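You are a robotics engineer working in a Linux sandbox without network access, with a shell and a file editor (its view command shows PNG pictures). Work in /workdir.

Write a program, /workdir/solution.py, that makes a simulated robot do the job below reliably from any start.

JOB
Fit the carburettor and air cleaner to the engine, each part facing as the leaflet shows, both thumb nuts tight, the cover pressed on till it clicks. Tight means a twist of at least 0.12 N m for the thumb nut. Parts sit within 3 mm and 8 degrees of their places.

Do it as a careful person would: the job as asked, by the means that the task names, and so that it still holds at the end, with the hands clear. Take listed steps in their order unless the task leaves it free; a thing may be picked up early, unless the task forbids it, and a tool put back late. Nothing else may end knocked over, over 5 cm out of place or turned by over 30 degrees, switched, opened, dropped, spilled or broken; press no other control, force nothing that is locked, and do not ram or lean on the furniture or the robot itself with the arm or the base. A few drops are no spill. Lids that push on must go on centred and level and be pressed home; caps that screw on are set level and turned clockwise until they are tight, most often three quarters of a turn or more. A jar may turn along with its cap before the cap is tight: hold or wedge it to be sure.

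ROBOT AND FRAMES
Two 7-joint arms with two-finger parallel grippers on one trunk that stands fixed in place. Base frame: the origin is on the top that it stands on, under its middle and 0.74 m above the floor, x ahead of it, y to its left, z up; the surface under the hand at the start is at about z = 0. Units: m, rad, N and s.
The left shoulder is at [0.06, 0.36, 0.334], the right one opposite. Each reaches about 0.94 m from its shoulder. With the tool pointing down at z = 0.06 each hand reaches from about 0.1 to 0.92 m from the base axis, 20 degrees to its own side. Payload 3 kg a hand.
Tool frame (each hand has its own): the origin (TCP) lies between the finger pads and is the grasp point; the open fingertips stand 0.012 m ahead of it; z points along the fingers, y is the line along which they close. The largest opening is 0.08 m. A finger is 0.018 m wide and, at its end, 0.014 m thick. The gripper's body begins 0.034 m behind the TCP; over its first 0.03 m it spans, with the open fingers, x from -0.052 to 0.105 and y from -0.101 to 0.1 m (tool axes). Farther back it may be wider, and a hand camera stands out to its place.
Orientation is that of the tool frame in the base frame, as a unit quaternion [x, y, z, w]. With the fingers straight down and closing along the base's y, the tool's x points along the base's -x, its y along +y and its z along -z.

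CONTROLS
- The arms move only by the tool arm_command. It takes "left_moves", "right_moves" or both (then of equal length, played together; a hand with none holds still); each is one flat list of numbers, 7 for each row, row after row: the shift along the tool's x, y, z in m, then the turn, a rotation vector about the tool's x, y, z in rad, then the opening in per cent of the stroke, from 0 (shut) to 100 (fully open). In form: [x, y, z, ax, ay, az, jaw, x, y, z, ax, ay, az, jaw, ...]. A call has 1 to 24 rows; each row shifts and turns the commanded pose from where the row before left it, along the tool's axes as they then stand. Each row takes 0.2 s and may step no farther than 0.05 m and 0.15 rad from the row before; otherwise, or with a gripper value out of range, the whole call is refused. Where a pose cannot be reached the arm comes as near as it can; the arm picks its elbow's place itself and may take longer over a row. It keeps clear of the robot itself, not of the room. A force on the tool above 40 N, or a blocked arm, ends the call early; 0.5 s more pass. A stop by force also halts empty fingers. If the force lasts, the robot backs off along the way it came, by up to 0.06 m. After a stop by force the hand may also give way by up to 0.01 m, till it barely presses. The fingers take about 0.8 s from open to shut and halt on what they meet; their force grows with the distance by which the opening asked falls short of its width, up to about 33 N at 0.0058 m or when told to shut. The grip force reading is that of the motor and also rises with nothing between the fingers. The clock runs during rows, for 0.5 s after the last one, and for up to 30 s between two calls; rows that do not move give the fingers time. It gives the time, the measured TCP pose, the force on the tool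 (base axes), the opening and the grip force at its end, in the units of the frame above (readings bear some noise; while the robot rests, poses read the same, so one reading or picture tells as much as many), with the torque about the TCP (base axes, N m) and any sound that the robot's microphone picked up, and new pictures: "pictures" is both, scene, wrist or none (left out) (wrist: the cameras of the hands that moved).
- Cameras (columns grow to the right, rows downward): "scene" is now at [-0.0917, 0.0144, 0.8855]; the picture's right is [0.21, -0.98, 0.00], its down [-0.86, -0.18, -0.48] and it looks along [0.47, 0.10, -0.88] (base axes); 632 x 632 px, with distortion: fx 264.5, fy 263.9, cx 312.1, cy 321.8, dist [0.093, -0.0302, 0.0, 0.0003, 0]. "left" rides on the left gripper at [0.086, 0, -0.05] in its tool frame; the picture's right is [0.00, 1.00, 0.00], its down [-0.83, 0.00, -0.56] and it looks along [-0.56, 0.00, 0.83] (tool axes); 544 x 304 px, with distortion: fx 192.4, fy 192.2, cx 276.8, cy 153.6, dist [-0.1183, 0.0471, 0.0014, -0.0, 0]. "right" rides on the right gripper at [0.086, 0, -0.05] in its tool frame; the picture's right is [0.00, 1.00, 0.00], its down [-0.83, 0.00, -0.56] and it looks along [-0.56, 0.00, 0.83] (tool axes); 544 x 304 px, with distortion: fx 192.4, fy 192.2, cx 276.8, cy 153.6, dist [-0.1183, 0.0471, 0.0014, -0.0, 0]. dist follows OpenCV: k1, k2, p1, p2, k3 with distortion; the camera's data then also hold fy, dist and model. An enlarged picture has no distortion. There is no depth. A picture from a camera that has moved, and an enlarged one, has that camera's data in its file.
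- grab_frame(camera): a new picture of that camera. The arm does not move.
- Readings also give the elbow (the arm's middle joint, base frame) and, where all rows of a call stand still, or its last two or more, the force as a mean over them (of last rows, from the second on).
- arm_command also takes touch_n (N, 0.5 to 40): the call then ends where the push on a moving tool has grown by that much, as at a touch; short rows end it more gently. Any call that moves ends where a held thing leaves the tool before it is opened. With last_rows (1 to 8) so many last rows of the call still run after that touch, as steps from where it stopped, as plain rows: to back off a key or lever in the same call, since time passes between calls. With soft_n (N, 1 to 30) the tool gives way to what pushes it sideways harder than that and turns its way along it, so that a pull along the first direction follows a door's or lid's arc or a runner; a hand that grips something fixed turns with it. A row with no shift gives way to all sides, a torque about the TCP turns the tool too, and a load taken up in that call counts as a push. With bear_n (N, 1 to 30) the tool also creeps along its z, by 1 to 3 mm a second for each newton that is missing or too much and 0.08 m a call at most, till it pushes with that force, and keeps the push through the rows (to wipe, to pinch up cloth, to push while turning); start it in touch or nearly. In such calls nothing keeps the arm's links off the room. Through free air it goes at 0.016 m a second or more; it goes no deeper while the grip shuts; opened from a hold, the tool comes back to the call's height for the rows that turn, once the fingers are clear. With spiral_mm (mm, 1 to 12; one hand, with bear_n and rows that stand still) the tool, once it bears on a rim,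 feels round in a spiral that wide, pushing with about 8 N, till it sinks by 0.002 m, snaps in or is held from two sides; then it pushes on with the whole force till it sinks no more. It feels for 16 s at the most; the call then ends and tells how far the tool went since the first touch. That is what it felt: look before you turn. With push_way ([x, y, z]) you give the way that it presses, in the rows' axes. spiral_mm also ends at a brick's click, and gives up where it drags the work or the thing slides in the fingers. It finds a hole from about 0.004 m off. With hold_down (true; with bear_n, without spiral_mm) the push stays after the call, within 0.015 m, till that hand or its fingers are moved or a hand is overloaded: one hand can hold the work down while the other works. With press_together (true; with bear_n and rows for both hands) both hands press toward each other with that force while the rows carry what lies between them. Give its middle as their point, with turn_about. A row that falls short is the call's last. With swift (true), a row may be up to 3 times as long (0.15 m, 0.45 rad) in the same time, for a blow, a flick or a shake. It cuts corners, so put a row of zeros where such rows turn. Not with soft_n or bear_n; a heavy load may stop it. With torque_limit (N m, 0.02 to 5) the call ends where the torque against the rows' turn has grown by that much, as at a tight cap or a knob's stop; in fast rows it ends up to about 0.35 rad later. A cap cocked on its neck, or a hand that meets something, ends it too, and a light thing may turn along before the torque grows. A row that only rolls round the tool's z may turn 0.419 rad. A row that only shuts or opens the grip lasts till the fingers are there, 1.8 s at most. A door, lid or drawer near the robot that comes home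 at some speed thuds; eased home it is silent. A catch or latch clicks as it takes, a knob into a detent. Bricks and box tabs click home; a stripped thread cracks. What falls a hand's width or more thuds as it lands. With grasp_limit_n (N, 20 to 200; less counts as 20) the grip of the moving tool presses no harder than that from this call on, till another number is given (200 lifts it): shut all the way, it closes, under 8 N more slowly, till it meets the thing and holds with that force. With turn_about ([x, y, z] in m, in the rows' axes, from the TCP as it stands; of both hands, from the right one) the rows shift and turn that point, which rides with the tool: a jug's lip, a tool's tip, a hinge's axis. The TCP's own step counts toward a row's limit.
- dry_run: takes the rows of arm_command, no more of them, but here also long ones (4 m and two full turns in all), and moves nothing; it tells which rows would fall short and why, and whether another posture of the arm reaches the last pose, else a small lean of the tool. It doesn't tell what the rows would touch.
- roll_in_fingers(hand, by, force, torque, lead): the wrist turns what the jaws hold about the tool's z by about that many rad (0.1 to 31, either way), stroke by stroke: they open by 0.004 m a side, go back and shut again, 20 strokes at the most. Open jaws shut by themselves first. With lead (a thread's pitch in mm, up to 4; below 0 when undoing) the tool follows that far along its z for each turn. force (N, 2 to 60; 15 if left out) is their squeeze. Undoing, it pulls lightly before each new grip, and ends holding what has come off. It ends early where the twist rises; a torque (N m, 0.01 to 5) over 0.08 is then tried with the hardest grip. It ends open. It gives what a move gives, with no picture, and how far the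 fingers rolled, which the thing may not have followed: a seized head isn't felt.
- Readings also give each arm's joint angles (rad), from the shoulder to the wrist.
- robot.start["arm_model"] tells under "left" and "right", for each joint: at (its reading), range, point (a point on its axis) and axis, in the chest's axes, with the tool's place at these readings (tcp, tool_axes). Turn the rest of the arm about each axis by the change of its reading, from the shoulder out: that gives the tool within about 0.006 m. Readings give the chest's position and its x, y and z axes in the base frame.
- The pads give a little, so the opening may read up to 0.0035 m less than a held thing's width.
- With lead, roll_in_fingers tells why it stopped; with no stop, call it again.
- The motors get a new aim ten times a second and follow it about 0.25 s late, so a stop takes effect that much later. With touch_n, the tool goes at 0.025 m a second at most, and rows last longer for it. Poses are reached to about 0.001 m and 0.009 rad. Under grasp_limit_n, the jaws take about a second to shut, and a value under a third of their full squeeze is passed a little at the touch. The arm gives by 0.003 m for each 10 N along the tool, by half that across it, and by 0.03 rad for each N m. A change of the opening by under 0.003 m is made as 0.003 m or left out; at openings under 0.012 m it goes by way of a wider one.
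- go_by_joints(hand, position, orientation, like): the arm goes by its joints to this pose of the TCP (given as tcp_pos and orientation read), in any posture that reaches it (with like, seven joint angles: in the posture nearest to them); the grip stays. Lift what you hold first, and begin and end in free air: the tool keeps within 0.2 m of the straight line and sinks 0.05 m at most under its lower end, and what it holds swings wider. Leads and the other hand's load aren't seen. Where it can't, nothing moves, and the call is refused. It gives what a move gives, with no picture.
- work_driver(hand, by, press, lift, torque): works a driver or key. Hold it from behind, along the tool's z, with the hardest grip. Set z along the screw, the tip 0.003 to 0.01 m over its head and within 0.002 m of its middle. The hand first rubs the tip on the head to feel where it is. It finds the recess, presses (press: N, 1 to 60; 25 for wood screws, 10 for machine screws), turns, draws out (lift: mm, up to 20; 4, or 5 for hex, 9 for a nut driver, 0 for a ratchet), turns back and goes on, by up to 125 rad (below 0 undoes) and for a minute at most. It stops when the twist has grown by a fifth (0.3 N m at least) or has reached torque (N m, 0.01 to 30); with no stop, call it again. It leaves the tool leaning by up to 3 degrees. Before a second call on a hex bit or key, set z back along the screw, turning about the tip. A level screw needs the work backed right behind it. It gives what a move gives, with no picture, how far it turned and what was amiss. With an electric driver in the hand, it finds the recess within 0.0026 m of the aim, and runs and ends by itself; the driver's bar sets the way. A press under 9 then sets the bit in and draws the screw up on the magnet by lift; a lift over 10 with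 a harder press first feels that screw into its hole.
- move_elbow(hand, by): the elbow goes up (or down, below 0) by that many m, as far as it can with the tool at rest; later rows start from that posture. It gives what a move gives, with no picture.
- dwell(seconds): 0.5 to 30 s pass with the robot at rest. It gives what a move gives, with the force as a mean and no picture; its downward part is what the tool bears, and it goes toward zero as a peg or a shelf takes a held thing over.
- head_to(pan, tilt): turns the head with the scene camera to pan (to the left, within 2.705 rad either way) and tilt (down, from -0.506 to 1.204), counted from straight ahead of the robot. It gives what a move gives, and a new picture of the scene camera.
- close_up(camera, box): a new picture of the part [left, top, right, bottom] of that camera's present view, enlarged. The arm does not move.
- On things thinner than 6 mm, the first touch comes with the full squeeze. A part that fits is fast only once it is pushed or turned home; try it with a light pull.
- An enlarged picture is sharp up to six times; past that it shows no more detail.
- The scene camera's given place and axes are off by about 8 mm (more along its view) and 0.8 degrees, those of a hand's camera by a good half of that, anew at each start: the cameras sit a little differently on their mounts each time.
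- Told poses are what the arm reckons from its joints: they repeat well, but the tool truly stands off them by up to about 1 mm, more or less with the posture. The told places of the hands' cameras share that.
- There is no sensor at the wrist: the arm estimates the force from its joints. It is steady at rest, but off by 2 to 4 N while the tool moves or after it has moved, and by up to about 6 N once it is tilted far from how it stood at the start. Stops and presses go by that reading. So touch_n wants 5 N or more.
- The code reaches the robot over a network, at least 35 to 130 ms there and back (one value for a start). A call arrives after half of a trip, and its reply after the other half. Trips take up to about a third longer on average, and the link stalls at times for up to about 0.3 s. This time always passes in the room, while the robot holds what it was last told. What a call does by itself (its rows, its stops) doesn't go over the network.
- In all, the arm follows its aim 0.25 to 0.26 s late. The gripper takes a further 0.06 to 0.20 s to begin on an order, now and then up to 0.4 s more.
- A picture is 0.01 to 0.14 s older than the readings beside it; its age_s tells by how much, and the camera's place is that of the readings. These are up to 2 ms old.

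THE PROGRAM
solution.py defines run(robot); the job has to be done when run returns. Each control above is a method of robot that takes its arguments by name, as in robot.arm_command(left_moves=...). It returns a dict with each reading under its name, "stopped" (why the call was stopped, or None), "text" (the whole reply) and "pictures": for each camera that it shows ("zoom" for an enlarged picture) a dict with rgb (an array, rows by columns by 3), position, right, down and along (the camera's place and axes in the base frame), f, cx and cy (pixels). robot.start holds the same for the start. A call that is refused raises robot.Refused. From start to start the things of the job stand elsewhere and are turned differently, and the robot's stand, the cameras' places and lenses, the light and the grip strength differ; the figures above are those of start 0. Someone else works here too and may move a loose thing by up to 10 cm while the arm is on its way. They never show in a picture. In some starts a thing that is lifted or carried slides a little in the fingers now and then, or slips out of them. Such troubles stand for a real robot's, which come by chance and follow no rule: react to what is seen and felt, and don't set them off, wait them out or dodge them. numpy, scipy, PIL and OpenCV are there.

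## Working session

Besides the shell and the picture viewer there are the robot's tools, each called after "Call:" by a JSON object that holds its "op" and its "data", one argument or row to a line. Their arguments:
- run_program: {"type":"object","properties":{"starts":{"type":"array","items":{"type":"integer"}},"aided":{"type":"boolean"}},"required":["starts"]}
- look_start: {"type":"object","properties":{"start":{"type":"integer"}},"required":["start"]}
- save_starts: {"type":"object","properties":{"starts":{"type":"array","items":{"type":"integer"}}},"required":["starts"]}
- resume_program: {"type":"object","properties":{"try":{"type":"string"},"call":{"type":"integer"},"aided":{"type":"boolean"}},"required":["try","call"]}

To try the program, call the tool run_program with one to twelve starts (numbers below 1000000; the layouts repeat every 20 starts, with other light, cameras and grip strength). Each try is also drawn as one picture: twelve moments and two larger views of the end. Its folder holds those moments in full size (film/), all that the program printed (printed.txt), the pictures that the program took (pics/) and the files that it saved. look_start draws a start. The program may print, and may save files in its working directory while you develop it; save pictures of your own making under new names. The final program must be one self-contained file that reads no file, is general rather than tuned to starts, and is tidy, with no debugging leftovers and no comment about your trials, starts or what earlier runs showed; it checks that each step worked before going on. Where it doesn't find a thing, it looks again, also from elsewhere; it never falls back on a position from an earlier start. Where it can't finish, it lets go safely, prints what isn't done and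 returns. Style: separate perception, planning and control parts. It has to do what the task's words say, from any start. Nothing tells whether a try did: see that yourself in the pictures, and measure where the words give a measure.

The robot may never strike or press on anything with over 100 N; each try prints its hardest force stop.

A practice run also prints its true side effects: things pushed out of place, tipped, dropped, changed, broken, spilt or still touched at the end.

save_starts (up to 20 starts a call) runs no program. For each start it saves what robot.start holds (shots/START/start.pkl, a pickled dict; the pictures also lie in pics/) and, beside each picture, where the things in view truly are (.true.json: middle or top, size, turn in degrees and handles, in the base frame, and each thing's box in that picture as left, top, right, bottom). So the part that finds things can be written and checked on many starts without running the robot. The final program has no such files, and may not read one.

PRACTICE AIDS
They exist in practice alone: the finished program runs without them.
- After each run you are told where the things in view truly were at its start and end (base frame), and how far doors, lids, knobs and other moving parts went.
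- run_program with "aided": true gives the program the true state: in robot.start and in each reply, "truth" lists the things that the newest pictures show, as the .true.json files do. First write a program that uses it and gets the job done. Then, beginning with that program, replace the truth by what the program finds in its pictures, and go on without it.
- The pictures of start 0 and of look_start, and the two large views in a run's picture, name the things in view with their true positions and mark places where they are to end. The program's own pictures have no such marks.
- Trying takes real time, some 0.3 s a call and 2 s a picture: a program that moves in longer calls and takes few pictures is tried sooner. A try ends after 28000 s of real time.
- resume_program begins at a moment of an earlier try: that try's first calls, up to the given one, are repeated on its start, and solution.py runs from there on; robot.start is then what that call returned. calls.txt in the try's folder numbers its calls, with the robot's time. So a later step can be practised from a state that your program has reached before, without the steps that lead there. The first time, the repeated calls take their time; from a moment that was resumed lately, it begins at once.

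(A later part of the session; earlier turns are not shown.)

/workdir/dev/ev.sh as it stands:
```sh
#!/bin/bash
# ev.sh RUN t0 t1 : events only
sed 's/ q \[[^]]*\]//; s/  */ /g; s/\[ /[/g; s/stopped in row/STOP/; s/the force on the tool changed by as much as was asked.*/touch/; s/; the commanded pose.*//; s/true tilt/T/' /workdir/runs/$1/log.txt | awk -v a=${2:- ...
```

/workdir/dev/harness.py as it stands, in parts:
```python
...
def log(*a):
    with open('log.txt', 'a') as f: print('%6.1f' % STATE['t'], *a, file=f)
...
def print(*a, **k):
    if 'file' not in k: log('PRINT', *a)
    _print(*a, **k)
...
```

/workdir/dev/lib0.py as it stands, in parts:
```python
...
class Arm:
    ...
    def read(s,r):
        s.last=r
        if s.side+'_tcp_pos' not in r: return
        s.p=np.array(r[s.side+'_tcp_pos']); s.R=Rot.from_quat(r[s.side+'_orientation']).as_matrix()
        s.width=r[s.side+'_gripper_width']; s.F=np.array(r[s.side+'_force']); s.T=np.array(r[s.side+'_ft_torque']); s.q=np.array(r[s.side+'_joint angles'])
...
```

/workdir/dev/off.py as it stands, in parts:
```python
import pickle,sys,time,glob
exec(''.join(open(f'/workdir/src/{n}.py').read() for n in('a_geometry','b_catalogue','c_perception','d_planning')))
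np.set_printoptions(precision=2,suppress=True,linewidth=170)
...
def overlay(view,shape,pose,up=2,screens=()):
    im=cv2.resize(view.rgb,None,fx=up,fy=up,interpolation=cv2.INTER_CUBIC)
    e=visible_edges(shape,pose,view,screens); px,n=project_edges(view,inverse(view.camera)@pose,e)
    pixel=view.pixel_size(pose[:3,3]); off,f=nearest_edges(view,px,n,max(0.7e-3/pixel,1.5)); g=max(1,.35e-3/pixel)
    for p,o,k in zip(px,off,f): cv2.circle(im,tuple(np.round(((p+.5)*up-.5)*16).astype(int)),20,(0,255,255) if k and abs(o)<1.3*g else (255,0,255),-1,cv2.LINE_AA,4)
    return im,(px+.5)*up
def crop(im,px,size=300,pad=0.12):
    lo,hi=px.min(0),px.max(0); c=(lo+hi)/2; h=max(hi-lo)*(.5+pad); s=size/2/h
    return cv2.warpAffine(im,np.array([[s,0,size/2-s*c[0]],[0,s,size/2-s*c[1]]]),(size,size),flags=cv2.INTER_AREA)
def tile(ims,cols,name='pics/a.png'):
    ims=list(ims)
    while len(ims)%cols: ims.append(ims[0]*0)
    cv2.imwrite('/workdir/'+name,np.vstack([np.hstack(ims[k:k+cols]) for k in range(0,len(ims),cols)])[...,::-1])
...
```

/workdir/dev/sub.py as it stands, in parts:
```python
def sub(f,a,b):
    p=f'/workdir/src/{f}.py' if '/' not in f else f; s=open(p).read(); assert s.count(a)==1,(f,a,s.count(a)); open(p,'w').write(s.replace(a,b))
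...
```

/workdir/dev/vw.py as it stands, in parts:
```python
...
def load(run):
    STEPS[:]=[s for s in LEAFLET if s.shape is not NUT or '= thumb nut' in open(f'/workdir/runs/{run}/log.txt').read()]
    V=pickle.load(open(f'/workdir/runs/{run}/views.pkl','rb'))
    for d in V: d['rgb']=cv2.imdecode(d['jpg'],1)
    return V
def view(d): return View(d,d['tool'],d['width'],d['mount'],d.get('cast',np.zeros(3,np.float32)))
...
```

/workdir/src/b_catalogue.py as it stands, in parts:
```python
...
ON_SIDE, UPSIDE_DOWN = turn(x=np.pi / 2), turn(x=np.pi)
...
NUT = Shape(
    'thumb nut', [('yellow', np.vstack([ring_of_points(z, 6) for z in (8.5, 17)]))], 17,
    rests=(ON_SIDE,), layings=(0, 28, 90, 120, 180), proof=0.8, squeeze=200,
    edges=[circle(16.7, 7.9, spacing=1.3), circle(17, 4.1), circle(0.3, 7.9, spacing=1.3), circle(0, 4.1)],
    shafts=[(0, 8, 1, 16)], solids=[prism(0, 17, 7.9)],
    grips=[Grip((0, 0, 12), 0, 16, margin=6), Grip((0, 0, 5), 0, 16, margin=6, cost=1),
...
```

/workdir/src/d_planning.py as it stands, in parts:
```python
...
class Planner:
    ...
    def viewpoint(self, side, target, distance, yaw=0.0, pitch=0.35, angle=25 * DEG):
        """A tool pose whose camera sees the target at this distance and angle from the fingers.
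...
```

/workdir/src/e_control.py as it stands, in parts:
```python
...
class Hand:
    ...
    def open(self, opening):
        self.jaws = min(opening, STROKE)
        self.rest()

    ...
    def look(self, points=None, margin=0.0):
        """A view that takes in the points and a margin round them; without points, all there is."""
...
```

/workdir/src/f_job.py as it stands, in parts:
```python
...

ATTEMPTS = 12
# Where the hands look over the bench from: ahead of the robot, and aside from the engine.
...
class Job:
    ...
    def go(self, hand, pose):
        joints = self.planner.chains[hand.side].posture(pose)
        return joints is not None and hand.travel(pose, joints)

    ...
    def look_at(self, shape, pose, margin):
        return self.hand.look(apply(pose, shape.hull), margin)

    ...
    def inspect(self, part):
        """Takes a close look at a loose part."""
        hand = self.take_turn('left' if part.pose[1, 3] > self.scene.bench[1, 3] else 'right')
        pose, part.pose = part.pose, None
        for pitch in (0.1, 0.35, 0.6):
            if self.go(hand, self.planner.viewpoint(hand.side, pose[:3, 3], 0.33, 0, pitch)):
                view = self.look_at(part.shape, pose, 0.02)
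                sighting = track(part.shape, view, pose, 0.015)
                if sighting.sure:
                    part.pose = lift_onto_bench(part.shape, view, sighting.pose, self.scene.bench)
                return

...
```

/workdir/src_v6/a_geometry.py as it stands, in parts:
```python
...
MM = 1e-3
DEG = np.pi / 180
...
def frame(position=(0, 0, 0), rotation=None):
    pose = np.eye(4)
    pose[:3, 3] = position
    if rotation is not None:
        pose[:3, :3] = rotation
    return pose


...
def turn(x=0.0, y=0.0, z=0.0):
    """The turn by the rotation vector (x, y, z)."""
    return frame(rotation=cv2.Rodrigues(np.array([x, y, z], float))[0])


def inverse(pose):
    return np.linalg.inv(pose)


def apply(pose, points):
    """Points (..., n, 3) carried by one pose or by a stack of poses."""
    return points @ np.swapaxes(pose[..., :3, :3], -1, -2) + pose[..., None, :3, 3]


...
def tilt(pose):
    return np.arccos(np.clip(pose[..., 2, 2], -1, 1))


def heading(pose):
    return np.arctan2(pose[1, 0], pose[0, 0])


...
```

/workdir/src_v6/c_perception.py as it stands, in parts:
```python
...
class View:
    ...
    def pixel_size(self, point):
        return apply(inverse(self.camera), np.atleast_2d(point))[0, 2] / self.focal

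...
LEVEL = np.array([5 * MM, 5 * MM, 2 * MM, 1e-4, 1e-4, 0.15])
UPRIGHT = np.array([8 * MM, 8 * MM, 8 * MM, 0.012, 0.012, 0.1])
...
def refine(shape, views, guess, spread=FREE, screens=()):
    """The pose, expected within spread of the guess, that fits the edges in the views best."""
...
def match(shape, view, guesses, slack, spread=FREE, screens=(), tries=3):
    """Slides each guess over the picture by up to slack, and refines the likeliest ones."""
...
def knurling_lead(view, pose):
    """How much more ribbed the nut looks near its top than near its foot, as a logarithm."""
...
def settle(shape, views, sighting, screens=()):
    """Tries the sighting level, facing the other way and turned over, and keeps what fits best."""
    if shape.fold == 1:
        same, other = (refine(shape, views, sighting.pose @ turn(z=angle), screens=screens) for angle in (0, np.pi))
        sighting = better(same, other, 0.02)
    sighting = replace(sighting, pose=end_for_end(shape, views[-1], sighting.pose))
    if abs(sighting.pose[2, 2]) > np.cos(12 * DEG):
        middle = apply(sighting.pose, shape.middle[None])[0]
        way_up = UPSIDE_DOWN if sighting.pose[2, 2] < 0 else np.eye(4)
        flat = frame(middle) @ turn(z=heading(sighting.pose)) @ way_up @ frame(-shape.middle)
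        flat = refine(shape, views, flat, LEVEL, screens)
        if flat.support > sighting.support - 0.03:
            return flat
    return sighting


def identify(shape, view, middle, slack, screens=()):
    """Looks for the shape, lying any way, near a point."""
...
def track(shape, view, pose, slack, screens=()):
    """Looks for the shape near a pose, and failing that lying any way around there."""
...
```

View /workdir/pics/a.png

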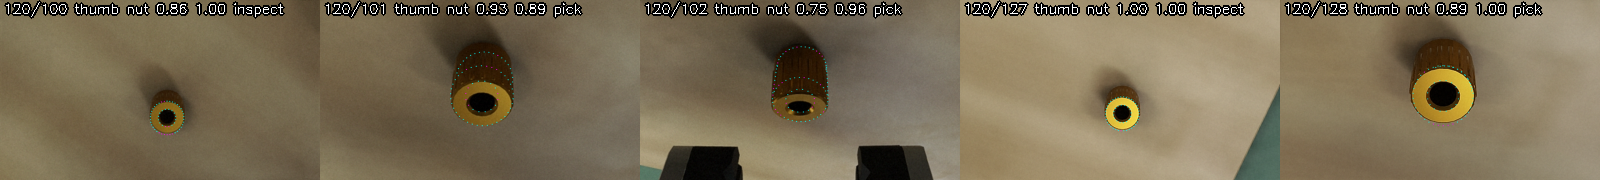

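```bash
cd /workdir && cat dev/sub.py && cp -r src src_v7 && python3 - <<'E'
exec(open('/workdir/dev/sub.py').read())
sub('c_perception','''    if abs(sighting.pose[2, 2]) > np.cos(12 * DEG):
        middle = apply(sighting.pose, shape.middle[None])[0]
        way_up = UPSIDE_DOWN if sighting.pose[2, 2] < 0 else np.eye(4)
        flat = frame(middle) @ turn(z=heading(sighting.pose)) @ way_up @ frame(-shape.middle)
        flat = refine(shape, views, flat, LEVEL, screens)
''','''    if abs(sighting.pose[2, 2]) > np.cos((35 if shape is NUT else 12) * DEG):
        middle = apply(sighting.pose, shape.middle[None])[0]
        way_up = UPSIDE_DOWN if sighting.pose[2, 2] < 0 else np.eye(4)
        flat = frame(middle) @ turn(z=heading(sighting.pose)) @ way_up @ frame(-shape.middle)
        if shape is NUT:
            flat = match(shape, views[-1], [flat], 5 * MM, UPRIGHT, screens).pose
        flat = refine(shape, views, flat, LEVEL, screens)
''')
E
cat > dev/t29.py <<'E'
exec(open('/workdir/dev/vw.py').read().split("if __name__")[0])
V=load('027_start120')
for k,prev in ((100,100),(101,100),(102,101),(127,127),(128,127),(129,128)):
    v=view(V[k]); s=track(NUT,v,V[prev]['fits'][-1][1],0.012)
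    t=min((t for t in V[k]['truth'] if t['name']=='thumb nut'),key=lambda t:np.linalg.norm(np.array(t['centre'])-s.pose[:3,3]))
    print(k,'%.2f'%s.support,'tilt %.1f'%(tilt(s.pose)/DEG),(apply(s.pose,NUT.middle[None])[0]-t['centre'])*1e3)
E
python3 dev/t29.py
```

```text
def sub(f,a,b):
    p=f'/workdir/src/{f}.py' if '/' not in f else f; s=open(p).read(); assert s.count(a)==1,(f,a,s.count(a)); open(p,'w').write(s.replace(a,b))
def cut(f,a,b,new):
    p=f'/workdir/src/{f}.py'; s=open(p).read(); i=s.index(a); j=s.index(b,i); open(p,'w').write(s[:i]+new+s[j:])
100 1.00 tilt 35.3 [ 7.04  4.46 -8.34]
101 0.97 tilt 179.7 [-0.1  -0.34  0.49]
102 0.99 tilt 0.0 [ 0.28 -0.75  0.74]
127 0.99 tilt 0.7 [ 3.18  0.32 -8.15]
128 1.00 tilt 0.6 [ 0.26 -0.2   0.7 ]
129 0.90 tilt 29.0 [  3.42   0.38 -12.39]
```

```bash
cd /workdir && for r in 118 119 121 127; do echo "== $r"; G='PLAN|PRINT|STOP|stopped|heard|REFUSED|DRY|cover' dev/ev.sh 027_start$r 470 700 | cut -c1-200; done
```

```text
== 118
 478.1 #334 r arm 3 {'touch_n': 11.0} p [416.4 49.1 190.5] F [-2.1 0.4 0.3] w 10.6 g 17 STOP 3 (right hand): touch
 481.4 PLAN pre-filter sleeve right angle 0 relpitch 0 tilt 0 cost 0.83 [0.7 -0.5 0. 2.7 0. 1. -1.4]
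 507.0 ===== filter cover cpu 21.5 real 1267
 507.0 PLAN filter cover right angle 0 relpitch 32 tilt 26 cost 2.56 [1.4 -0.8 -1.1 2.4 -0.6 1.7 0.3]
 511.9 v125 pick track filter cover sup 0.99 col 0.99 [241.8 -340.2 35.4] tilt 6.3 yaw -4.9 ERR [-0.2 -0.2 0.4] T 7 yaw -19.0
 515.4 v126 pick track filter cover sup 0.89 col 0.85 [242. -340. 35.4] tilt 6.5 yaw -5.4 ERR [-0. 0. 0.4] T 7 yaw -19.0
 515.4 v126 pick settle filter cover sup 0.90 col 0.84 [241.9 -340.1 35.4] tilt 6.5 yaw -4.7 ERR [-0.1 -0.1 0.4] T 7 yaw -19.0
 517.6 PRINT filter cover: the arm fell short
 520.6 PLAN filter cover left angle 0 relpitch 32 tilt 26 cost 3.23 [1.4 0.4 -0.4 1.7 0.7 0.9 1.7]
 532.5 v127 pick track filter cover sup 1.00 col 1.00 [242.2 -339.7 35.1] tilt 6.4 yaw -5.5 ERR [0.2 0.3 0.1] T 7 yaw -19.0
 535.6 v128 pick track filter cover sup 0.96 col 0.84 [242.7 -339.9 34.5] tilt 6.5 yaw -5.9 ERR [0.7 0.1 -0.5] T 7 yaw -19.0
 535.6 v128 pick settle filter cover sup 0.95 col 0.85 [242.4 -339.8 34.8] tilt 6.4 yaw -6.8 ERR [0.4 0.2 -0.2] T 7 yaw -19.0
 544.1 #385 l go_ 0 p [332.3 -288.5 298.6] F [-0.4 1. -1.8] w 0.0 g 24 heard: thud | stopped (left hand): the held thing left the tool
 544.1 PRINT filter cover: stopped (left hand): the held thing left the tool
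 553.4 v130 seek identify filter cover sup 0.94 col 1.00 [330.4 -294.6 39.2] tilt 0.0 yaw 0.9 ERR [-1.6 -0.6 1.2] T 0 yaw -21.0
 553.4 PLAN filter cover right angle 0 relpitch 12 tilt 12 cost 0.97 [0.3 -0.5 -0. 2.6 -0.1 1.2 -0.2]
 557.2 v131 pick track filter cover sup 0.99 col 0.95 [331.3 -294.1 38.5] tilt 0.0 yaw 1.5 ERR [-0.7 -0.1 0.5] T 0 yaw -21.0
 560.4 v132 pick track filter cover sup 0.92 col 0.91 [331.7 -293.7 38.1] tilt 0.0 yaw 1.4 ERR [-0.3 0.3 0.1] T 0 yaw -21.0
 560.4 v132 pick settle filter cover sup 0.92 col 0.90 [331.6 -293.9 38.2] tilt 0.0 yaw -9.4 ERR [-0.4 0.1 0.2] T 0 yaw -21.0
 570.2 v133 sight_load refine filter cover sup 0.86 col 0.62 [397.6 130.8 276.1] tilt 0.2 yaw 40.0 ERR [0.6 -0.2 0.1] T 0 yaw 16.0
 570.2 v133 sight_load match filter cover sup 0.89 col 0.63 [397.6 130.8 276.1] tilt 0.2 yaw 40.5 ERR [0.6 -0.2 0.1] T 0 yaw 16.0
 570.2 v133 sight_load refine filter cover sup 0.88 col 0.58 [397.6 130.7 276.2] tilt 0.1 yaw 44.1 ERR [0.6 -0.3 0.2] T 0 yaw 16.0
 572.7 v135 sight_load refine filter cover sup 0.94 col 0.59 [375.6 50.1 227.1] tilt 0.1 yaw 38.9 ERR [0.6 0.1 0.1] T 0 yaw 15.0
 572.7 v135 sight_load match filter cover sup 0.94 col 0.59 [375.6 50.1 227.1] tilt 0.1 yaw 38.9 ERR [0.6 0.1 0.1] T 0 yaw 15.0
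 572.7 v135 sight_load refine filter cover sup 0.91 col 0.56 [375.6 50.2 227. ] tilt 0.1 yaw 43.6 ERR [0.6 0.2 0. ] T 0 yaw 15.0
 577.2 #411 r arm 6 {'touch_n': 11.0} p [375.9 51. 215.6] F [1.3 1.3 -0.5] w 34.3 g 31 STOP 6 (right hand): touch
 579.8 #412 r arm 11 {'touch_n': 38.0} p [376.3 51.6 212.4] F [2.4 5.9 -4.2] w 34.3 g 31 heard: snap | STOP 10 (right hand): touch
 584.5 PRINT The carburettor and the air cleaner are fitted.
== 119
 492.2 PLAN pre-filter sleeve right angle 0 relpitch 22 tilt 22 cost 1.04 [-0.1 -0.4 0.1 2.6 -0.1 1.4 -0.4]
 517.4 ===== filter cover cpu 21.1 real 1434
 517.4 PLAN filter cover right angle 0 relpitch 12 tilt 20 cost 1.09 [-0.8 -0.5 -0.1 2.6 0.2 1.3 0.5]
 522.4 v134 pick track filter cover sup 0.97 col 1.00 [278.5 -554.4 38.1] tilt 8.6 yaw 6.9 ERR [-0.5 1.6 1.1] T 8 yaw -176.0
 525.3 v135 pick track filter cover sup 0.89 col 1.00 [278.7 -554.5 36.7] tilt 8.4 yaw 6.0 ERR [-0.3 1.5 -0.3] T 8 yaw -176.0
 525.3 v135 pick settle filter cover sup 0.91 col 1.00 [278.6 -554.5 37.2] tilt 8.4 yaw 6.9 ERR [-0.4 1.5 0.2] T 8 yaw -176.0
 535.3 v136 sight_load refine filter cover sup 0.34 col 0.75 [435. -91.1 274.2] tilt 1.2 yaw 134.5 ERR [-2. -2.1 8.2] T 4 yaw -46.0
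 535.3 v136 sight_load match filter cover sup 0.49 col 0.64 [436.5 -89.8 281.2] tilt 0.9 yaw 138.3 ERR [-0.5 -0.8 15.2] T 4 yaw -46.0
 535.3 v136 sight_load match filter cover sup 0.49 col 0.73 [436.5 -92.3 272.6] tilt 13.4 yaw 135.0 ERR [-0.5 -3.3 6.6] T 4 yaw -46.0
 535.3 PRINT filter cover: it is not in the fingers as it should be
 537.3 v137 sight_load refine filter cover sup 0.32 col 0.74 [434.6 -91.7 275.9] tilt 0.8 yaw 131.2 ERR [-2.4 -1.7 9.9] T 4 yaw -46.0
 537.3 v137 sight_load match filter cover sup 0.47 col 0.75 [436.5 -90.1 281.2] tilt 0.7 yaw 132.6 ERR [-0.5 -0.1 15.2] T 4 yaw -46.0
 537.3 v137 sight_load match filter cover sup 0.51 col 0.74 [436.7 -92.6 272.1] tilt 13.2 yaw 135.4 ERR [-0.3 -2.6 6.1] T 4 yaw -46.0
 537.3 PRINT filter cover: it is not in the fingers as it should be
 545.7 #411 r arm 6 {'touch_n': 7.0} p [378.4 -490.3 76.6] F [1.8 0.2 1.1] w 33.8 g 34 STOP 5 (right hand): touch
 550.0 PRINT filter cover: it needs a fresh grip
 550.0 PLAN filter cover right angle 0 relpitch 12 tilt 12 cost 0.71 [-0.3 -0.4 -0. 2.6 -0.1 1.2 -0.3]
 553.6 v138 pick track filter cover sup 0.97 col 0.93 [377.3 -490.7 38.6] tilt 0.0 yaw 89.1 ERR [-1.7 0.3 0.6] T 0 yaw -90.0
 557.3 v139 pick track filter cover sup 0.92 col 0.90 [377.9 -490.7 38. ] tilt 0.0 yaw 89.0 ERR [-1.1 0.3 0. ] T 0 yaw -90.0
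 557.3 v139 pick settle filter cover sup 0.90 col 0.91 [377.5 -490.7 38.4] tilt 0.0 yaw 89.2 ERR [-1.5 0.3 0.4] T 0 yaw -90.0
 566.3 v140 sight_load refine filter cover sup 0.90 col 0.71 [435. -90.7 272.1] tilt 0.5 yaw 139.6 ERR [-1. -0.7 0.1] T 0 yaw -45.0
 566.3 v140 sight_load match filter cover sup 0.45 col 0.74 [435.1 -90.7 277.4] tilt 1.7 yaw 132.3 ERR [-0.9 -0.7 5.4] T 0 yaw -45.0
 568.7 v142 sight_load refine filter cover sup 0.89 col 0.74 [374.8 -151.7 226.7] tilt 0.2 yaw 130.3 ERR [-0.2 -0.7 -0.3] T 0 yaw -47.0
 568.7 v142 sight_load match filter cover sup 0.89 col 0.74 [374.8 -151.7 226.7] tilt 0.2 yaw 130.3 ERR [-0.2 -0.7 -0.3] T 0 yaw -47.0
 568.7 v142 sight_load refine filter cover sup 0.86 col 0.74 [374.8 -151.7 226.7] tilt 0.2 yaw 133.8 ERR [-0.2 -0.7 -0.3] T 0 yaw -47.0
 573.1 #434 r arm 6 {'touch_n': 11.0} p [375.4 -150.2 219.3] F [0.6 -0.6 0.4] w 34.0 g 35 STOP 6 (right hand): touch
 576.1 #435 r arm 11 {'touch_n': 38.0} p [376.7 -148.7 210.3] F [1.3 0.1 -1. ] w 34.3 g 35 heard: snap | stops so far: 1, the hardest at 44 N | STOP 11 (right hand): the 
 579.4 PRINT The carburettor and the air cleaner are fitted.
== 121
 512.8 PLAN filter element right angle 0 relpitch 0 tilt 0 cost 0.16 [0.1 -0.1 0. 2.3 0. 1. -1. ]
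 544.9 PLAN pre-filter sleeve right angle 0 relpitch 0 tilt 0 cost 0.82 [0.7 -0.5 0. 2.7 0. 1. -1.4]
 562.8 PRINT pre-filter sleeve: it is not in the fingers as it should be
 575.2 ===== filter cover cpu 21.7 real 1474
 575.2 PLAN filter cover right angle 0 relpitch 32 tilt 32 cost 1.67 [0.2 -0.3 0. 2.4 0.1 1.6 0.1]
 580.2 v136 pick track filter cover sup 1.00 col 0.98 [271.8 -306.7 39.4] tilt 0.0 yaw 1.2 ERR [0.8 0.3 1.4] T 0 yaw -143.0
 583.5 v137 pick track filter cover sup 0.96 col 0.92 [271.3 -306.6 39.4] tilt 0.0 yaw 2.2 ERR [0.3 0.4 1.4] T 0 yaw -143.0
 583.5 v137 pick settle filter cover sup 0.97 col 0.92 [271.6 -306.7 39.3] tilt 0.0 yaw 1.0 ERR [0.6 0.3 1.3] T 0 yaw -143.0
 593.6 v138 sight_load refine filter cover sup 0.90 col 0.68 [374.9 151.1 276.5] tilt 0.3 yaw 89.8 ERR [-1.1 1.1 1.5] T 0 yaw -55.0
 593.6 v138 sight_load match filter cover sup 0.90 col 0.68 [374.9 151.1 276.5] tilt 0.3 yaw 89.8 ERR [-1.1 1.1 1.5] T 0 yaw -55.0
 593.6 v138 sight_load refine filter cover sup 0.89 col 0.68 [374.9 151.2 276.5] tilt 0.3 yaw 89.6 ERR [-1.1 1.2 1.5] T 0 yaw -55.0
 596.4 v140 sight_load refine filter cover sup 0.93 col 0.65 [374.5 50.4 227.2] tilt 0.3 yaw 89.5 ERR [-0.5 0.4 1.2] T 0 yaw -55.0
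 596.4 v140 sight_load match filter cover sup 0.93 col 0.65 [374.5 50.4 227.2] tilt 0.3 yaw 89.5 ERR [-0.5 0.4 1.2] T 0 yaw -55.0
 596.4 v140 sight_load refine filter cover sup 0.93 col 0.66 [374.5 50.5 227.2] tilt 0.3 yaw 89.7 ERR [-0.5 0.5 1.2] T 0 yaw -55.0
 601.1 #423 r arm 6 {'touch_n': 11.0} p [375.7 55.8 216.5] F [-2.1 -2.9 2. ] w 34.6 g 33 STOP 6 (right hand): touch
 603.8 #424 r arm 11 {'touch_n': 38.0} p [375.6 56.4 212.1] F [-0.7 -2.9 1.9] w 34.6 g 33 heard: snap | stops so far: 1, the hardest at 46 N | STOP 10 (right hand): the f
 616.4 #432 r arm 17 {'touch_n': 38.0} p [375.3 51.1 225.5] F [-0.8 -2.1 -0.9] w 0.0 g 0 stops so far: 2, the hardest at 48 N | STOP 17 (right hand): the force on the too
 616.4 PRINT filter cover: it will not go home
 618.9 PRINT The carburettor and the air cleaner are fitted.
== 127
 505.6 PLAN filter element right angle 0 relpitch 0 tilt 0 cost 0.14 [-0.1 -0.2 0. 2.4 0. 1. -1.2]
 536.5 PLAN pre-filter sleeve right angle 0 relpitch 12 tilt 12 cost 1.02 [0.6 -0.6 -0. 2.7 -0.2 1.1 -0.9]
 562.6 ===== filter cover cpu 22.4 real 1427
 562.6 PLAN filter cover right angle 0 relpitch 22 tilt 22 cost 1.20 [-0.1 -0.4 -0. 2.5 -0.1 1.4 -0.1]
 567.1 v139 pick track filter cover sup 0.99 col 0.97 [298.1 -405.7 37.9] tilt 0.0 yaw -2.0 ERR [-0.9 1.3 -0.1] T 0 yaw 83.0
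 570.2 v140 pick track filter cover sup 0.90 col 0.85 [298.2 -405.3 37.9] tilt 0.0 yaw -1.6 ERR [-0.8 1.7 -0.1] T 0 yaw 83.0
 570.2 v140 pick settle filter cover sup 0.90 col 0.85 [298.1 -405.5 37.9] tilt 0.0 yaw -1.9 ERR [-0.9 1.5 -0.1] T 0 yaw 83.0
 579.0 #427 r go_ 0 p [451.4 -148.9 311.1] F [-2.5 29.9 -1.9] w 0.0 g 27 heard: thud | stopped (right hand): the held thing left the tool
 579.0 PRINT filter cover: stopped (right hand): the held thing left the tool
 582.8 v142 seek identify filter cover sup 0.95 col 0.97 [461. -238.3 37.3] tilt 0.0 yaw -1.2 ERR [-0. -2.3 -0.7] T 0 yaw 131.0
 582.8 PLAN filter cover right angle 0 relpitch 0 tilt 0 cost 0.39 [0.3 -0.4 -0. 2.5 -0. 1. -0.7]
 587.1 v143 pick track filter cover sup 0.88 col 0.94 [459.9 -235.9 37.7] tilt 0.0 yaw -1.5 ERR [-1.1 0.1 -0.3] T 0 yaw 131.0
 590.2 v144 pick track filter cover sup 0.89 col 0.89 [459.8 -235.9 37.7] tilt 0.4 yaw -0.9 ERR [-1.2 0.1 -0.3] T 0 yaw 131.0
 590.2 v144 pick settle filter cover sup 0.88 col 0.89 [459.9 -235.9 37.8] tilt 0.4 yaw -6.5 ERR [-1.1 0.1 -0.2] T 0 yaw 131.0
 599.7 v145 sight_load refine filter cover sup 0.92 col 0.61 [354.7 14.4 275.7] tilt 0.2 yaw 41.3 ERR [-2.3 -0.6 -0.3] T 0 yaw 175.0
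 599.7 v145 sight_load match filter cover sup 0.89 col 0.60 [354.8 14.4 275.7] tilt 0.2 yaw 40.0 ERR [-2.2 -0.6 -0.3] T 0 yaw 175.0
 602.7 v147 sight_load refine filter cover sup 0.92 col 0.63 [373.1 -50.1 226.5] tilt 0.2 yaw 41.1 ERR [-1.9 -1.1 -0.5] T 1 yaw 177.0
 602.7 v147 sight_load match filter cover sup 0.92 col 0.63 [373.1 -50.1 226.5] tilt 0.2 yaw 41.1 ERR [-1.9 -1.1 -0.5] T 1 yaw 177.0
 602.7 v147 sight_load refine filter cover sup 0.90 col 0.69 [373. -50. 226.4] tilt 0.2 yaw 45.1 ERR [-2. -1. -0.6] T 1 yaw 177.0
 609.2 #453 r arm 11 {'touch_n': 38.0} p [374.3 -49.4 209.7] F [2.3 1.8 0.9] w 35.4 g 36 heard: snap | stops so far: 1, the hardest at 47 N | STOP 8 (right hand): the for
 612.6 PRINT The carburettor and the air cleaner are fitted.
```

```bash
cd /workdir && cat dev/t15.py | head -40; cat > dev/t29.py <<'E'
exec(open('/workdir/dev/vw.py').read().split("if __name__")[0])
V=load('027_start120')
ims=[]
for k in (100,101,102,127,128,129):
    v=view(V[k]); p=V[k]['fits'][-1][1]
    t=min((t for t in V[k]['truth'] if t['name']=='thumb nut'),key=lambda t:np.linalg.norm(np.array(t['centre'])-p[:3,3]))
    g=frame(np.array(t['centre'])-NUT.middle); s=match(NUT,v,[g],0.003,LEVEL)
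    eye=(inverse(s.pose)@v.camera)[:3,3]
    print(k,'%.2f'%s.support,(apply(s.pose,NUT.middle[None])[0]-t['centre'])*1e3,'lead %.2f'%knurling_lead(v,s.pose),'off axis %.0f'%(np.arccos(eye[2]/np.linalg.norm(eye))/DEG), 'px %.2f'%(v.pixel_size(g[:3,3])*1e3))
    im,px=overlay(v,NUT,s.pose); ims.append(crop(cv2.resize(v.rgb,None,fx=2,fy=2,interpolation=cv2.INTER_CUBIC),px,260))
tile(ims,6)
E
python3 dev/t29.py
```

```text
# knurl classifier on stored nut views
exec(open('/workdir/dev/vw.py').read().split("if __name__")[0])
import os
def knurling(view, pose):
    eye = (inverse(pose) @ view.camera)[:3, 3] - NUT.middle
    angles = np.arctan2(eye[1], eye[0]) + np.linspace(-50, 50, 51) * DEG
    out=[]
    for zs in ((1.5,2.5,3.5),(13.5,14.5,12.5)):
        pts=np.array([np.c_[8*np.cos(angles),8*np.sin(angles),np.full(51,z)] for z in zs])*MM
        prof=sample(view.tone,view.pixels(apply(pose,pts.reshape(-1,3)))).reshape(3,51,3).mean((0,2))
        out.append(np.abs(prof[4:]+prof[:-4]-2*prof[2:-2]).mean())
    side=np.hypot(eye[0],eye[1])/np.linalg.norm(eye)
    return out,side
rows=[]
for run in sorted(os.listdir('runs')):
    if not run.startswith('018'): continue
    V=load(run)
    for i,d in enumerate(V):
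        f=[f for f in d['fits'] if f[0]=='thumb nut']
        if not f or d['tag']=='tighten': continue
        name,pose,sup,col,_=max(f,key=lambda f:f[2]) if d['tag']=='sight_seated' else f[-1]
        c=apply(pose,NUT.middle[None])[0]
        ts=[t for t in d['truth'] or [] if t['name']=='thumb nut']
        t=min(ts,key=lambda t:np.linalg.norm(c-t['centre'])) if ts else None
        true=t and np.linalg.norm(c-t['centre'])<.012
        v=view(d); (lo,hi),side=knurling(v,pose)
        up=None if not true or 30<t['tilt']<150 else (t['tilt']<90)==(tilt(pose)<1.57)
        rows.append((run,i,d['tag'],true,up,sup,col,lo,hi,side,v.pixel_size(c)*1000,tilt(pose)/DEG))
pickle.dump(rows,open('dev/knurl.pkl','wb'))
for tag in ('seek','pick','inspect','sight_load','sight_seated'):
    R=[r for r in rows if r[2]==tag and r[3] and r[4] is not None]
    print(tag,len(R),'log ratio (should be +):',np.sort([np.log(r[8]/r[7])*(1 if r[4] else -1) for r in R]).round(1))
print('true seek', sorted((round(r[5],2),round(r[6],2)) for r in rows if r[3] and r[2]=='seek'))
print('false', sorted((round(r[5],2),round(r[6],2),r[0][-2:],r[1],r[2],round(r[11])) for r in rows if not r[3] and r[5]>.58))
print('lying',[(r[0][-2:],r[1],round(np.log(r[8]/r[7]),1)) for r in rows if r[3] and r[4] is None])
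100 1.00 [ 0.05 -0.46  0.23] lead -0.11 off axis 19 px 0.29
101 0.96 [-0.17 -0.38  0.53] lead 0.66 off axis 37 px 0.17
102 0.97 [ 0.37 -0.68  0.68] lead 1.03 off axis 53 px 0.19
127 0.98 [ 0.49 -0.42  0.49] lead 0.69 off axis 19 px 0.28
128 1.00 [-0.11 -0.3   1.32] lead 1.25 off axis 26 px 0.16
129 1.00 [-0.61 -0.52  1.02] lead 1.14 off axis 46 px 0.16
```

```bash
cd /workdir && cp src_v7/c_perception.py src/ && python3 - <<'E'
exec(open('/workdir/dev/sub.py').read())
sub('f_job','''        pose, part.pose = part.pose, None
        for pitch in (0.1, 0.35, 0.6):
            if self.go(hand, self.planner.viewpoint(hand.side, pose[:3, 3], 0.33, 0, pitch)):
                view = self.look_at(part.shape, pose, 0.02)
                sighting = track(part.shape, view, pose, 0.015)
''','''        middle, part.pose = part.middle, None
        for pitch in (0.1, 0.35, 0.6):
            if self.go(hand, self.planner.viewpoint(hand.side, middle, 0.33, 0, pitch)):
                view = hand.look(middle, part.shape.radius + 0.025)
                sighting = identify(part.shape, view, middle, 0.025)
''')
sub('f_job','ATTEMPTS = 12','ATTEMPTS = 24')
E
dev/lg.sh 027_start121 600 700 | cut -c1-220; echo; dev/ev.sh 027_start121 555 575 | cut -c1-200; echo;  dev/ev.sh 027_start119 100 200 | cut -c1-200
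```

```text
 601.1 #423 r arm 6 {'touch_n': 11.0} p [375.7 55.8 216.5] F [-2.1 -2.9 2. ] w 34.6 g 33 STOP row 6 (right hand): touch
 603.8 #424 r arm 11 {'touch_n': 38.0} p [375.6 56.4 212.1] F [-0.7 -2.9 1.9] w 34.6 g 33 heard: snap | stops so far: 1, the hardest at 46 N | STOP row 10 (right hand): the force on the tool passed it
 605.1 #425 r arm 2 p [375.6 56.5 212.2] F [-0.1 -2.1 1.2] w 42.6 g 0 stops so far: 1, the hardest at 46 N
 606.5 #426 r arm 4 p [375.1 55.9 282. ] F [-0.8 -0.8 -0.7] w 42.6 g 0 stops so far: 1, the hardest at 46 N
 607.4 #427 r arm 1 p [374.8 55.6 311.9] F [-1.7 -0.9 -0.7] w 42.6 g 0 stops so far: 1, the hardest at 46 N
 607.4 v141 <genexpr> refine filter cover sup 1.00 col 0.97 [375.8 50.4 186.7] tilt 0.4 yaw -90.4 ERR [-0.2 0.4 1.7] 
 607.4 v141 <genexpr> refine filter cover sup 1.00 col 0.97 [375.8 50.4 186.8] tilt 0.4 yaw -90.4 ERR [-0.2 0.4 1.8] 
 609.4 #429 r go_ 0 p [375.5 111.8 284.7] F [-2.4 -2.3 -1.4] w 42.6 g 0 stops so far: 1, the hardest at 46 N
 610.9 #430 r arm 2 p [375.4 111.8 284.7] F [-2.4 -2.3 -1.5] w 0.0 g 25 stops so far: 1, the hardest at 46 N
 612.3 #431 r arm 4 p [374.2 50.7 284.1] F [-1.1 -1.2 -1.9] w 0.0 g 25 stops so far: 1, the hardest at 46 N
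 616.4 #432 r arm 17 {'touch_n': 38.0} p [375.3 51.1 225.5] F [-0.8 -2.1 -0.9] w 0.0 g 0 stops so far: 2, the hardest at 48 N | STOP row 17 (right hand): the force on the tool passed its limit at 48 N
 616.4 PRINT filter cover: it will not go home
 617.6 #433 r arm 2 p [375.3 51.1 225.4] F [-0.7 -2.5 -0.3] w 8.1 g 0 stops so far: 2, the hardest at 48 N
 618.9 #434 r arm 3 p [374. 50.6 284. ] F [-1.2 -2.2 -4.3] w 8.1 g 0 stops so far: 2, the hardest at 48 N
 618.9 v142 <genexpr> refine filter cover sup 0.95 col 0.99 [375.3 50. 185.9] tilt 0.5 yaw -90.4 ERR [-0.7 0. 0.9] 
 618.9 v142 <genexpr> refine filter cover sup 0.95 col 0.99 [375.3 50. 185.9] tilt 0.5 yaw -90.4 ERR [-0.7 0. 0.9] 
 618.9 PRINT The carburettor and the air cleaner are fitted.
 618.9 END cpu 23.0 real 1562

 562.8 v131 sight_load refine pre-filter sleeve sup 0.37 col 0.19 [345.6 102.5 264.5] tilt 0.9 yaw -3.1 ERR [-0.4 1.5 6.5] T 1 yaw -83.0
 562.8 v131 sight_load match pre-filter sleeve sup 0.57 col 0.75 [345.9 100.7 259.4] tilt 1.0 yaw 0.1 ERR [-0.1 -0.3 1.4] T 1 yaw -83.0
 562.8 v131 sight_load match pre-filter sleeve sup 0.62 col 0.81 [348.3 99.8 261.4] tilt 1.9 yaw -1.9 ERR [2.3 -1.2 3.4] T 1 yaw -83.0
 562.8 PRINT pre-filter sleeve: it is not in the fingers as it should be
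 565.1 v132 sight_load refine pre-filter sleeve sup 0.37 col 0.25 [346.3 102. 264.9] tilt 1.4 yaw -1.8 ERR [0.3 1. 6.9] T 1 yaw -83.0
 565.1 v132 sight_load match pre-filter sleeve sup 0.72 col 0.75 [345.1 101.5 258.6] tilt 0.9 yaw 1.5 ERR [-0.9 0.5 0.6] T 1 yaw -83.0
 565.1 v132 sight_load match pre-filter sleeve sup 0.56 col 0.75 [347.6 100. 261. ] tilt 1.7 yaw 1.2 ERR [1.6 -1. 3. ] T 1 yaw -83.0
 565.1 v133 sight_engine match engine sup 0.66 col 0.85 [374.7 50.6 97.4] tilt 0.0 yaw -90.0 ERR [-0.3 0.6 -0.6] T 0 yaw -90.0
 567.8 v134 sight_load refine pre-filter sleeve sup 0.83 col 0.75 [374.7 50.6 213.3] tilt 0.2 yaw -0.8 ERR [-1.3 0.6 0.3] T 1 yaw -83.0
 567.8 v134 sight_load match pre-filter sleeve sup 0.83 col 0.75 [374.7 50.6 213.3] tilt 0.2 yaw -0.8 ERR [-1.3 0.6 0.3] T 1 yaw -83.0
 567.8 v134 sight_load refine pre-filter sleeve sup 0.84 col 0.75 [374.8 50.6 213.4] tilt 0.3 yaw -0.0 ERR [-1.2 0.6 0.4] T 1 yaw -83.0

 101.0 v44 sight_load refine insulator block sup 0.95 col 0.60 [374.7 -149. 187.1] tilt 1.0 yaw 89.8 ERR [-0.3 -0. -0.9] T 0 yaw 90.0
 101.0 v44 sight_load match insulator block sup 0.95 col 0.60 [374.7 -149. 187.1] tilt 1.0 yaw 89.8 ERR [-0.3 -0. -0.9] T 0 yaw 90.0
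 101.0 v44 sight_load refine insulator block sup 0.96 col 0.60 [374.6 -149.7 187.5] tilt 0.3 yaw 90.0 ERR [-0.4 -0.7 -0.5] T 0 yaw 90.0
 103.5 v45 sight_load refine insulator block sup 0.97 col 0.60 [374.5 -149.8 171.9] tilt 0.8 yaw 89.9 ERR [-0.5 0.2 -0.1] T 0 yaw 90.0
 103.5 v45 sight_load match insulator block sup 0.97 col 0.60 [374.5 -149.8 171.9] tilt 0.8 yaw 89.9 ERR [-0.5 0.2 -0.1] T 0 yaw 90.0
 103.5 v45 sight_load refine insulator block sup 0.93 col 0.60 [374.5 -150.3 172.2] tilt 0.4 yaw 89.9 ERR [-0.5 -0.3 0.2] T 0 yaw 90.0
 107.2 #96 r arm 14 {'touch_n': 11.0} p [374.3 -150.3 116.6] F [0.6 -0.7 0.7] w 36.6 g 35 STOP 14 (right hand): touch
 111.2 ===== baffle plate cpu 7.9 real 170
 111.2 PLAN baffle plate left angle 90 relpitch 12 tilt 12 cost 1.35 [0.5 -0.5 -0.1 2.6 0.1 1.2 0.5]
 119.6 v47 pick track baffle plate sup 1.00 col 0.96 [300.6 214.9 19.6] tilt 0.0 yaw -90.1 ERR [1.6 -0.1 -0.2] T 0 yaw -90.0
 122.7 v48 pick track baffle plate sup 0.94 col 0.81 [300.2 215.1 19.7] tilt 0.0 yaw -89.9 ERR [1.2 0.1 -0.1] T 0 yaw -90.0
 122.7 v48 pick settle baffle plate sup 0.81 col 0.81 [300.6 215. 19.4] tilt 0.0 yaw -90.0 ERR [1.6 -0. -0.4] T 0 yaw -90.0
 129.6 #112 l arm 7 p [347.1 198. 299.2] F [-1.6 0.5 -1.2] w 52.5 g 0 heard: thud | STOP 7 (left hand): the held thing left the tool
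 129.6 PRINT baffle plate: STOP 7 (left hand): the held thing left the tool
 138.0 v50 seek identify baffle plate sup 0.15 col 0.16 [327.8 -476.2 13.2] tilt 5.6 yaw 138.9 ERR [-5.2 -661.2 -5.6] T 15 yaw -84.0
 138.0 v51 seek identify baffle plate sup 0.25 col 0.06 [360.5 -588.4 10.3] tilt 146.3 yaw -109.0 ERR [27.5 -773.4 -8.5] T 15 yaw -84.0
 138.0 v52 seek identify baffle plate sup 0.30 col 0.06 [485.9 -471.8 14. ] tilt 9.7 yaw 178.1 ERR [152.9 -656.8 -4.8] T 15 yaw -84.0
 144.3 v54 seek identify baffle plate sup 0.85 col 0.99 [330.9 184.9 20. ] tilt 157.6 yaw 96.9 ERR [-2.1 -0.1 1.2] T 15 yaw -84.0
 146.9 v55 inspect track baffle plate sup 0.91 col 0.97 [330.3 184.6 16. ] tilt 14.6 yaw -83.8 ERR [-2.7 -0.4 -2.8] T 15 yaw -84.0
 146.9 PRINT baffle plate: there is no way to take hold of it
 146.9 PLAN baffle plate left angle 0 relpitch 0 tilt 15 cost 2.23 [0.3 -0.4 0.1 2.5 0.2 1.2 -1.1]
 151.4 v56 pick track baffle plate sup 1.00 col 0.97 [330.1 184.8 19.1] tilt 14.9 yaw -83.6 ERR [-2.9 -0.2 0.3] T 15 yaw -84.0
 154.3 v57 pick track baffle plate sup 0.99 col 0.98 [330. 185. 18.8] tilt 15.0 yaw -83.8 ERR [-3. -0. 0.] T 15 yaw -84.0
 154.3 v57 pick settle baffle plate sup 0.99 col 0.98 [329.8 184.5 18.4] tilt 15.3 yaw -83.7 ERR [-3.2 -0.5 -0.4] T 15 yaw -84.0
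 163.6 v58 sight_load refine baffle plate sup 0.93 col 0.88 [374.9 -172.9 231.6] tilt 1.2 yaw -89.8 ERR [0.9 1.1 0.8] T 1 yaw -90.0
 163.6 v58 sight_load match baffle plate sup 0.93 col 0.88 [374.9 -172.9 231.6] tilt 1.2 yaw -89.8 ERR [0.9 1.1 0.8] T 1 yaw -90.0
 163.6 v59 sight_engine match engine sup 0.88 col 0.72 [375. -149.7 97.9] tilt 0.0 yaw -90.1 ERR [0. 0.3 -0.1] T 0 yaw -90.0
 165.3 v60 sight_load refine baffle plate sup 0.93 col 0.93 [375. -150. 180.1] tilt 0.3 yaw -89.6 ERR [1. 1. 1.3] T 1 yaw -90.0
 165.3 v60 sight_load match baffle plate sup 0.93 col 0.93 [375. -150. 180.1] tilt 0.3 yaw -89.6 ERR [1. 1. 1.3] T 1 yaw -90.0
 165.3 v60 sight_load refine baffle plate sup 0.91 col 0.93 [374.9 -150.2 180. ] tilt 0.2 yaw -89.7 ERR [0.9 0.8 1.2] T 1 yaw -90.0
 167.8 v61 sight_load refine baffle plate sup 0.91 col 0.90 [375.1 -149. 165.9] tilt 0.6 yaw -89.7 ERR [1.1 2. 2.1] T 1 yaw -90.0
 167.8 v61 sight_load match baffle plate sup 0.91 col 0.90 [375.1 -149. 165.9] tilt 0.6 yaw -89.7 ERR [1.1 2. 2.1] T 1 yaw -90.0
 174.7 ===== gasket cpu 11.0 real 257
 174.7 PLAN gasket left angle 0 relpitch 0 tilt 0 cost 1.31 [1. -0.4 -0. 2.6 -0. 1. -0.6]
 178.7 v63 pick track gasket sup 1.00 col 0.96 [290. 24.8 19.3] tilt 0.0 yaw 89.8 ERR [-0. -0.2 -0.7] T 0 yaw -90.0
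 181.6 v64 pick track gasket sup 1.00 col 0.95 [290.1 24.4 19.7] tilt 0.0 yaw 89.8 ERR [0.1 -0.6 -0.3] T 0 yaw -90.0
 181.6 v64 pick settle gasket sup 0.99 col 0.95 [290.1 25.5 20.7] tilt 1.1 yaw 89.8 ERR [0.1 0.5 0.7] T 0 yaw -90.0
 190.5 v65 sight_load refine gasket sup 1.00 col 0.85 [375.1 -167.6 229.2] tilt 1.1 yaw 89.7 ERR [0.1 -0.6 0.2] T 1 yaw -90.0
 190.5 v65 sight_load match gasket sup 1.00 col 0.85 [375.1 -167.6 229.2] tilt 1.1 yaw 89.7 ERR [0.1 -0.6 0.2] T 1 yaw -90.0
 190.5 v66 sight_engine match engine sup 0.78 col 0.84 [374.4 -151. 98. ] tilt 0.0 yaw -90.3 ERR [-0.6 -1. -0. ] T 0 yaw -90.0
 192.2 v67 sight_load refine gasket sup 0.98 col 0.83 [374.8 -150.3 180. ] tilt 0.1 yaw 89.8 ERR [-0.2 -0.3 -0. ] T 0 yaw -90.0
 192.2 v67 sight_load match gasket sup 0.98 col 0.83 [374.8 -150.3 180. ] tilt 0.1 yaw 89.8 ERR [-0.2 -0.3 -0. ] T 0 yaw -90.0
 192.2 v67 sight_load refine gasket sup 0.98 col 0.83 [374.8 -150.3 180. ] tilt 0.2 yaw 89.8 ERR [-0.2 -0.3 -0. ] T 0 yaw -90.0
 194.7 v68 sight_load refine gasket sup 0.97 col 0.79 [374.5 -150.6 164.9] tilt 0.3 yaw 89.9 ERR [0.5 -0.6 -0.1] T 0 yaw -90.0
 194.7 v68 sight_load match gasket sup 0.97 col 0.79 [374.5 -150.6 164.9] tilt 0.3 yaw 89.9 ERR [0.5 -0.6 -0.1] T 0 yaw -90.0
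 194.7 v68 sight_load refine gasket sup 0.97 col 0.79 [374.5 -150.3 165.1] tilt 0.2 yaw 89.9 ERR [0.5 -0.3 0.1] T 0 yaw -90.0
 199.3 ===== carburettor cpu 12.0 real 305
 199.3 PLAN carburettor left angle 90 relpitch 0 tilt 0 cost 0.59 [0.5 -0.3 -0. 2.5 -0. 1. -0.6]
```

```bash
cd /workdir && python3 - <<'E'
import glob,re,numpy as np
out={}
for f in sorted(glob.glob('runs/0[12]*_start*/log.txt')):
    s=open(f).read()
    g=[float(m.group(2)) for m in re.finditer(r"grasp_limit_n': 200\}.*? w ([\d.]+) g (\d+)",s) if 10<float(m.group(1))<70 and float(m.group(2))>5]
    side={}
    for m in re.finditer(r"#\d+ (\w) arm 2 \{'grasp_limit_n': 200\}.*? w ([\d.]+) g (\d+)",s):
        if 10<float(m.group(2))<70: side.setdefault(m.group(1),[]).append(float(m.group(3)))
    if side: out[int(f.split('start')[1].split('/')[0])]={k:np.median(v) for k,v in side.items()}
print(len(out)); print(sorted(min(v.values()) for v in out.values()))
print([(k,v) for k,v in out.items() if min(v.values())<=29])
E
```

```text
62
[np.float64(28.0), np.float64(28.0), np.float64(29.0), np.float64(30.0), np.float64(30.0), np.float64(30.0), np.float64(31.0), np.float64(31.0), np.float64(31.0), np.float64(31.0), np.float64(31.0), np.float64(32.0), np.float64(32.0), np.float64(32.0), np.float64(32.0), np.float64(33.0), np.float64(34.0), np.float64(34.0), np.float64(34.0), np.float64(34.5), np.float64(35.0), np.float64(35.0), np.float64(35.0), np.float64(35.0), np.float64(35.0), np.float64(36.0), np.float64(36.0), np.float64(36.0), np.float64(36.0), np.float64(36.0), np.float64(37.0), np.float64(37.0), np.float64(37.0), np.float64(38.0), np.float64(38.0), np.float64(38.0), np.float64(38.0), np.float64(38.0), np.float64(38.0), np.float64(38.0), np.float64(38.0), np.float64(38.0), np.float64(39.0), np.float64(39.0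), np.float64(39.0), np.float64(39.0), np.float64(40.0), np.float64(40.0), np.float64(40.0), np.float64(41.0), np.float64(42.0), np.float64(42.0), np.float64(42.0), np.float64(42.0), np.float64(42.0), np.float64(42.5), np.float64(42.5), np.float64(43.0), np.float64(43.0), np.float64(44.0), np.float64(45.0), np.float64(45.0)]
[(49, {'r': np.float64(28.0)}), (50, {'l': np.float64(28.0)}), (70, {'l': np.float64(29.0)})]
```

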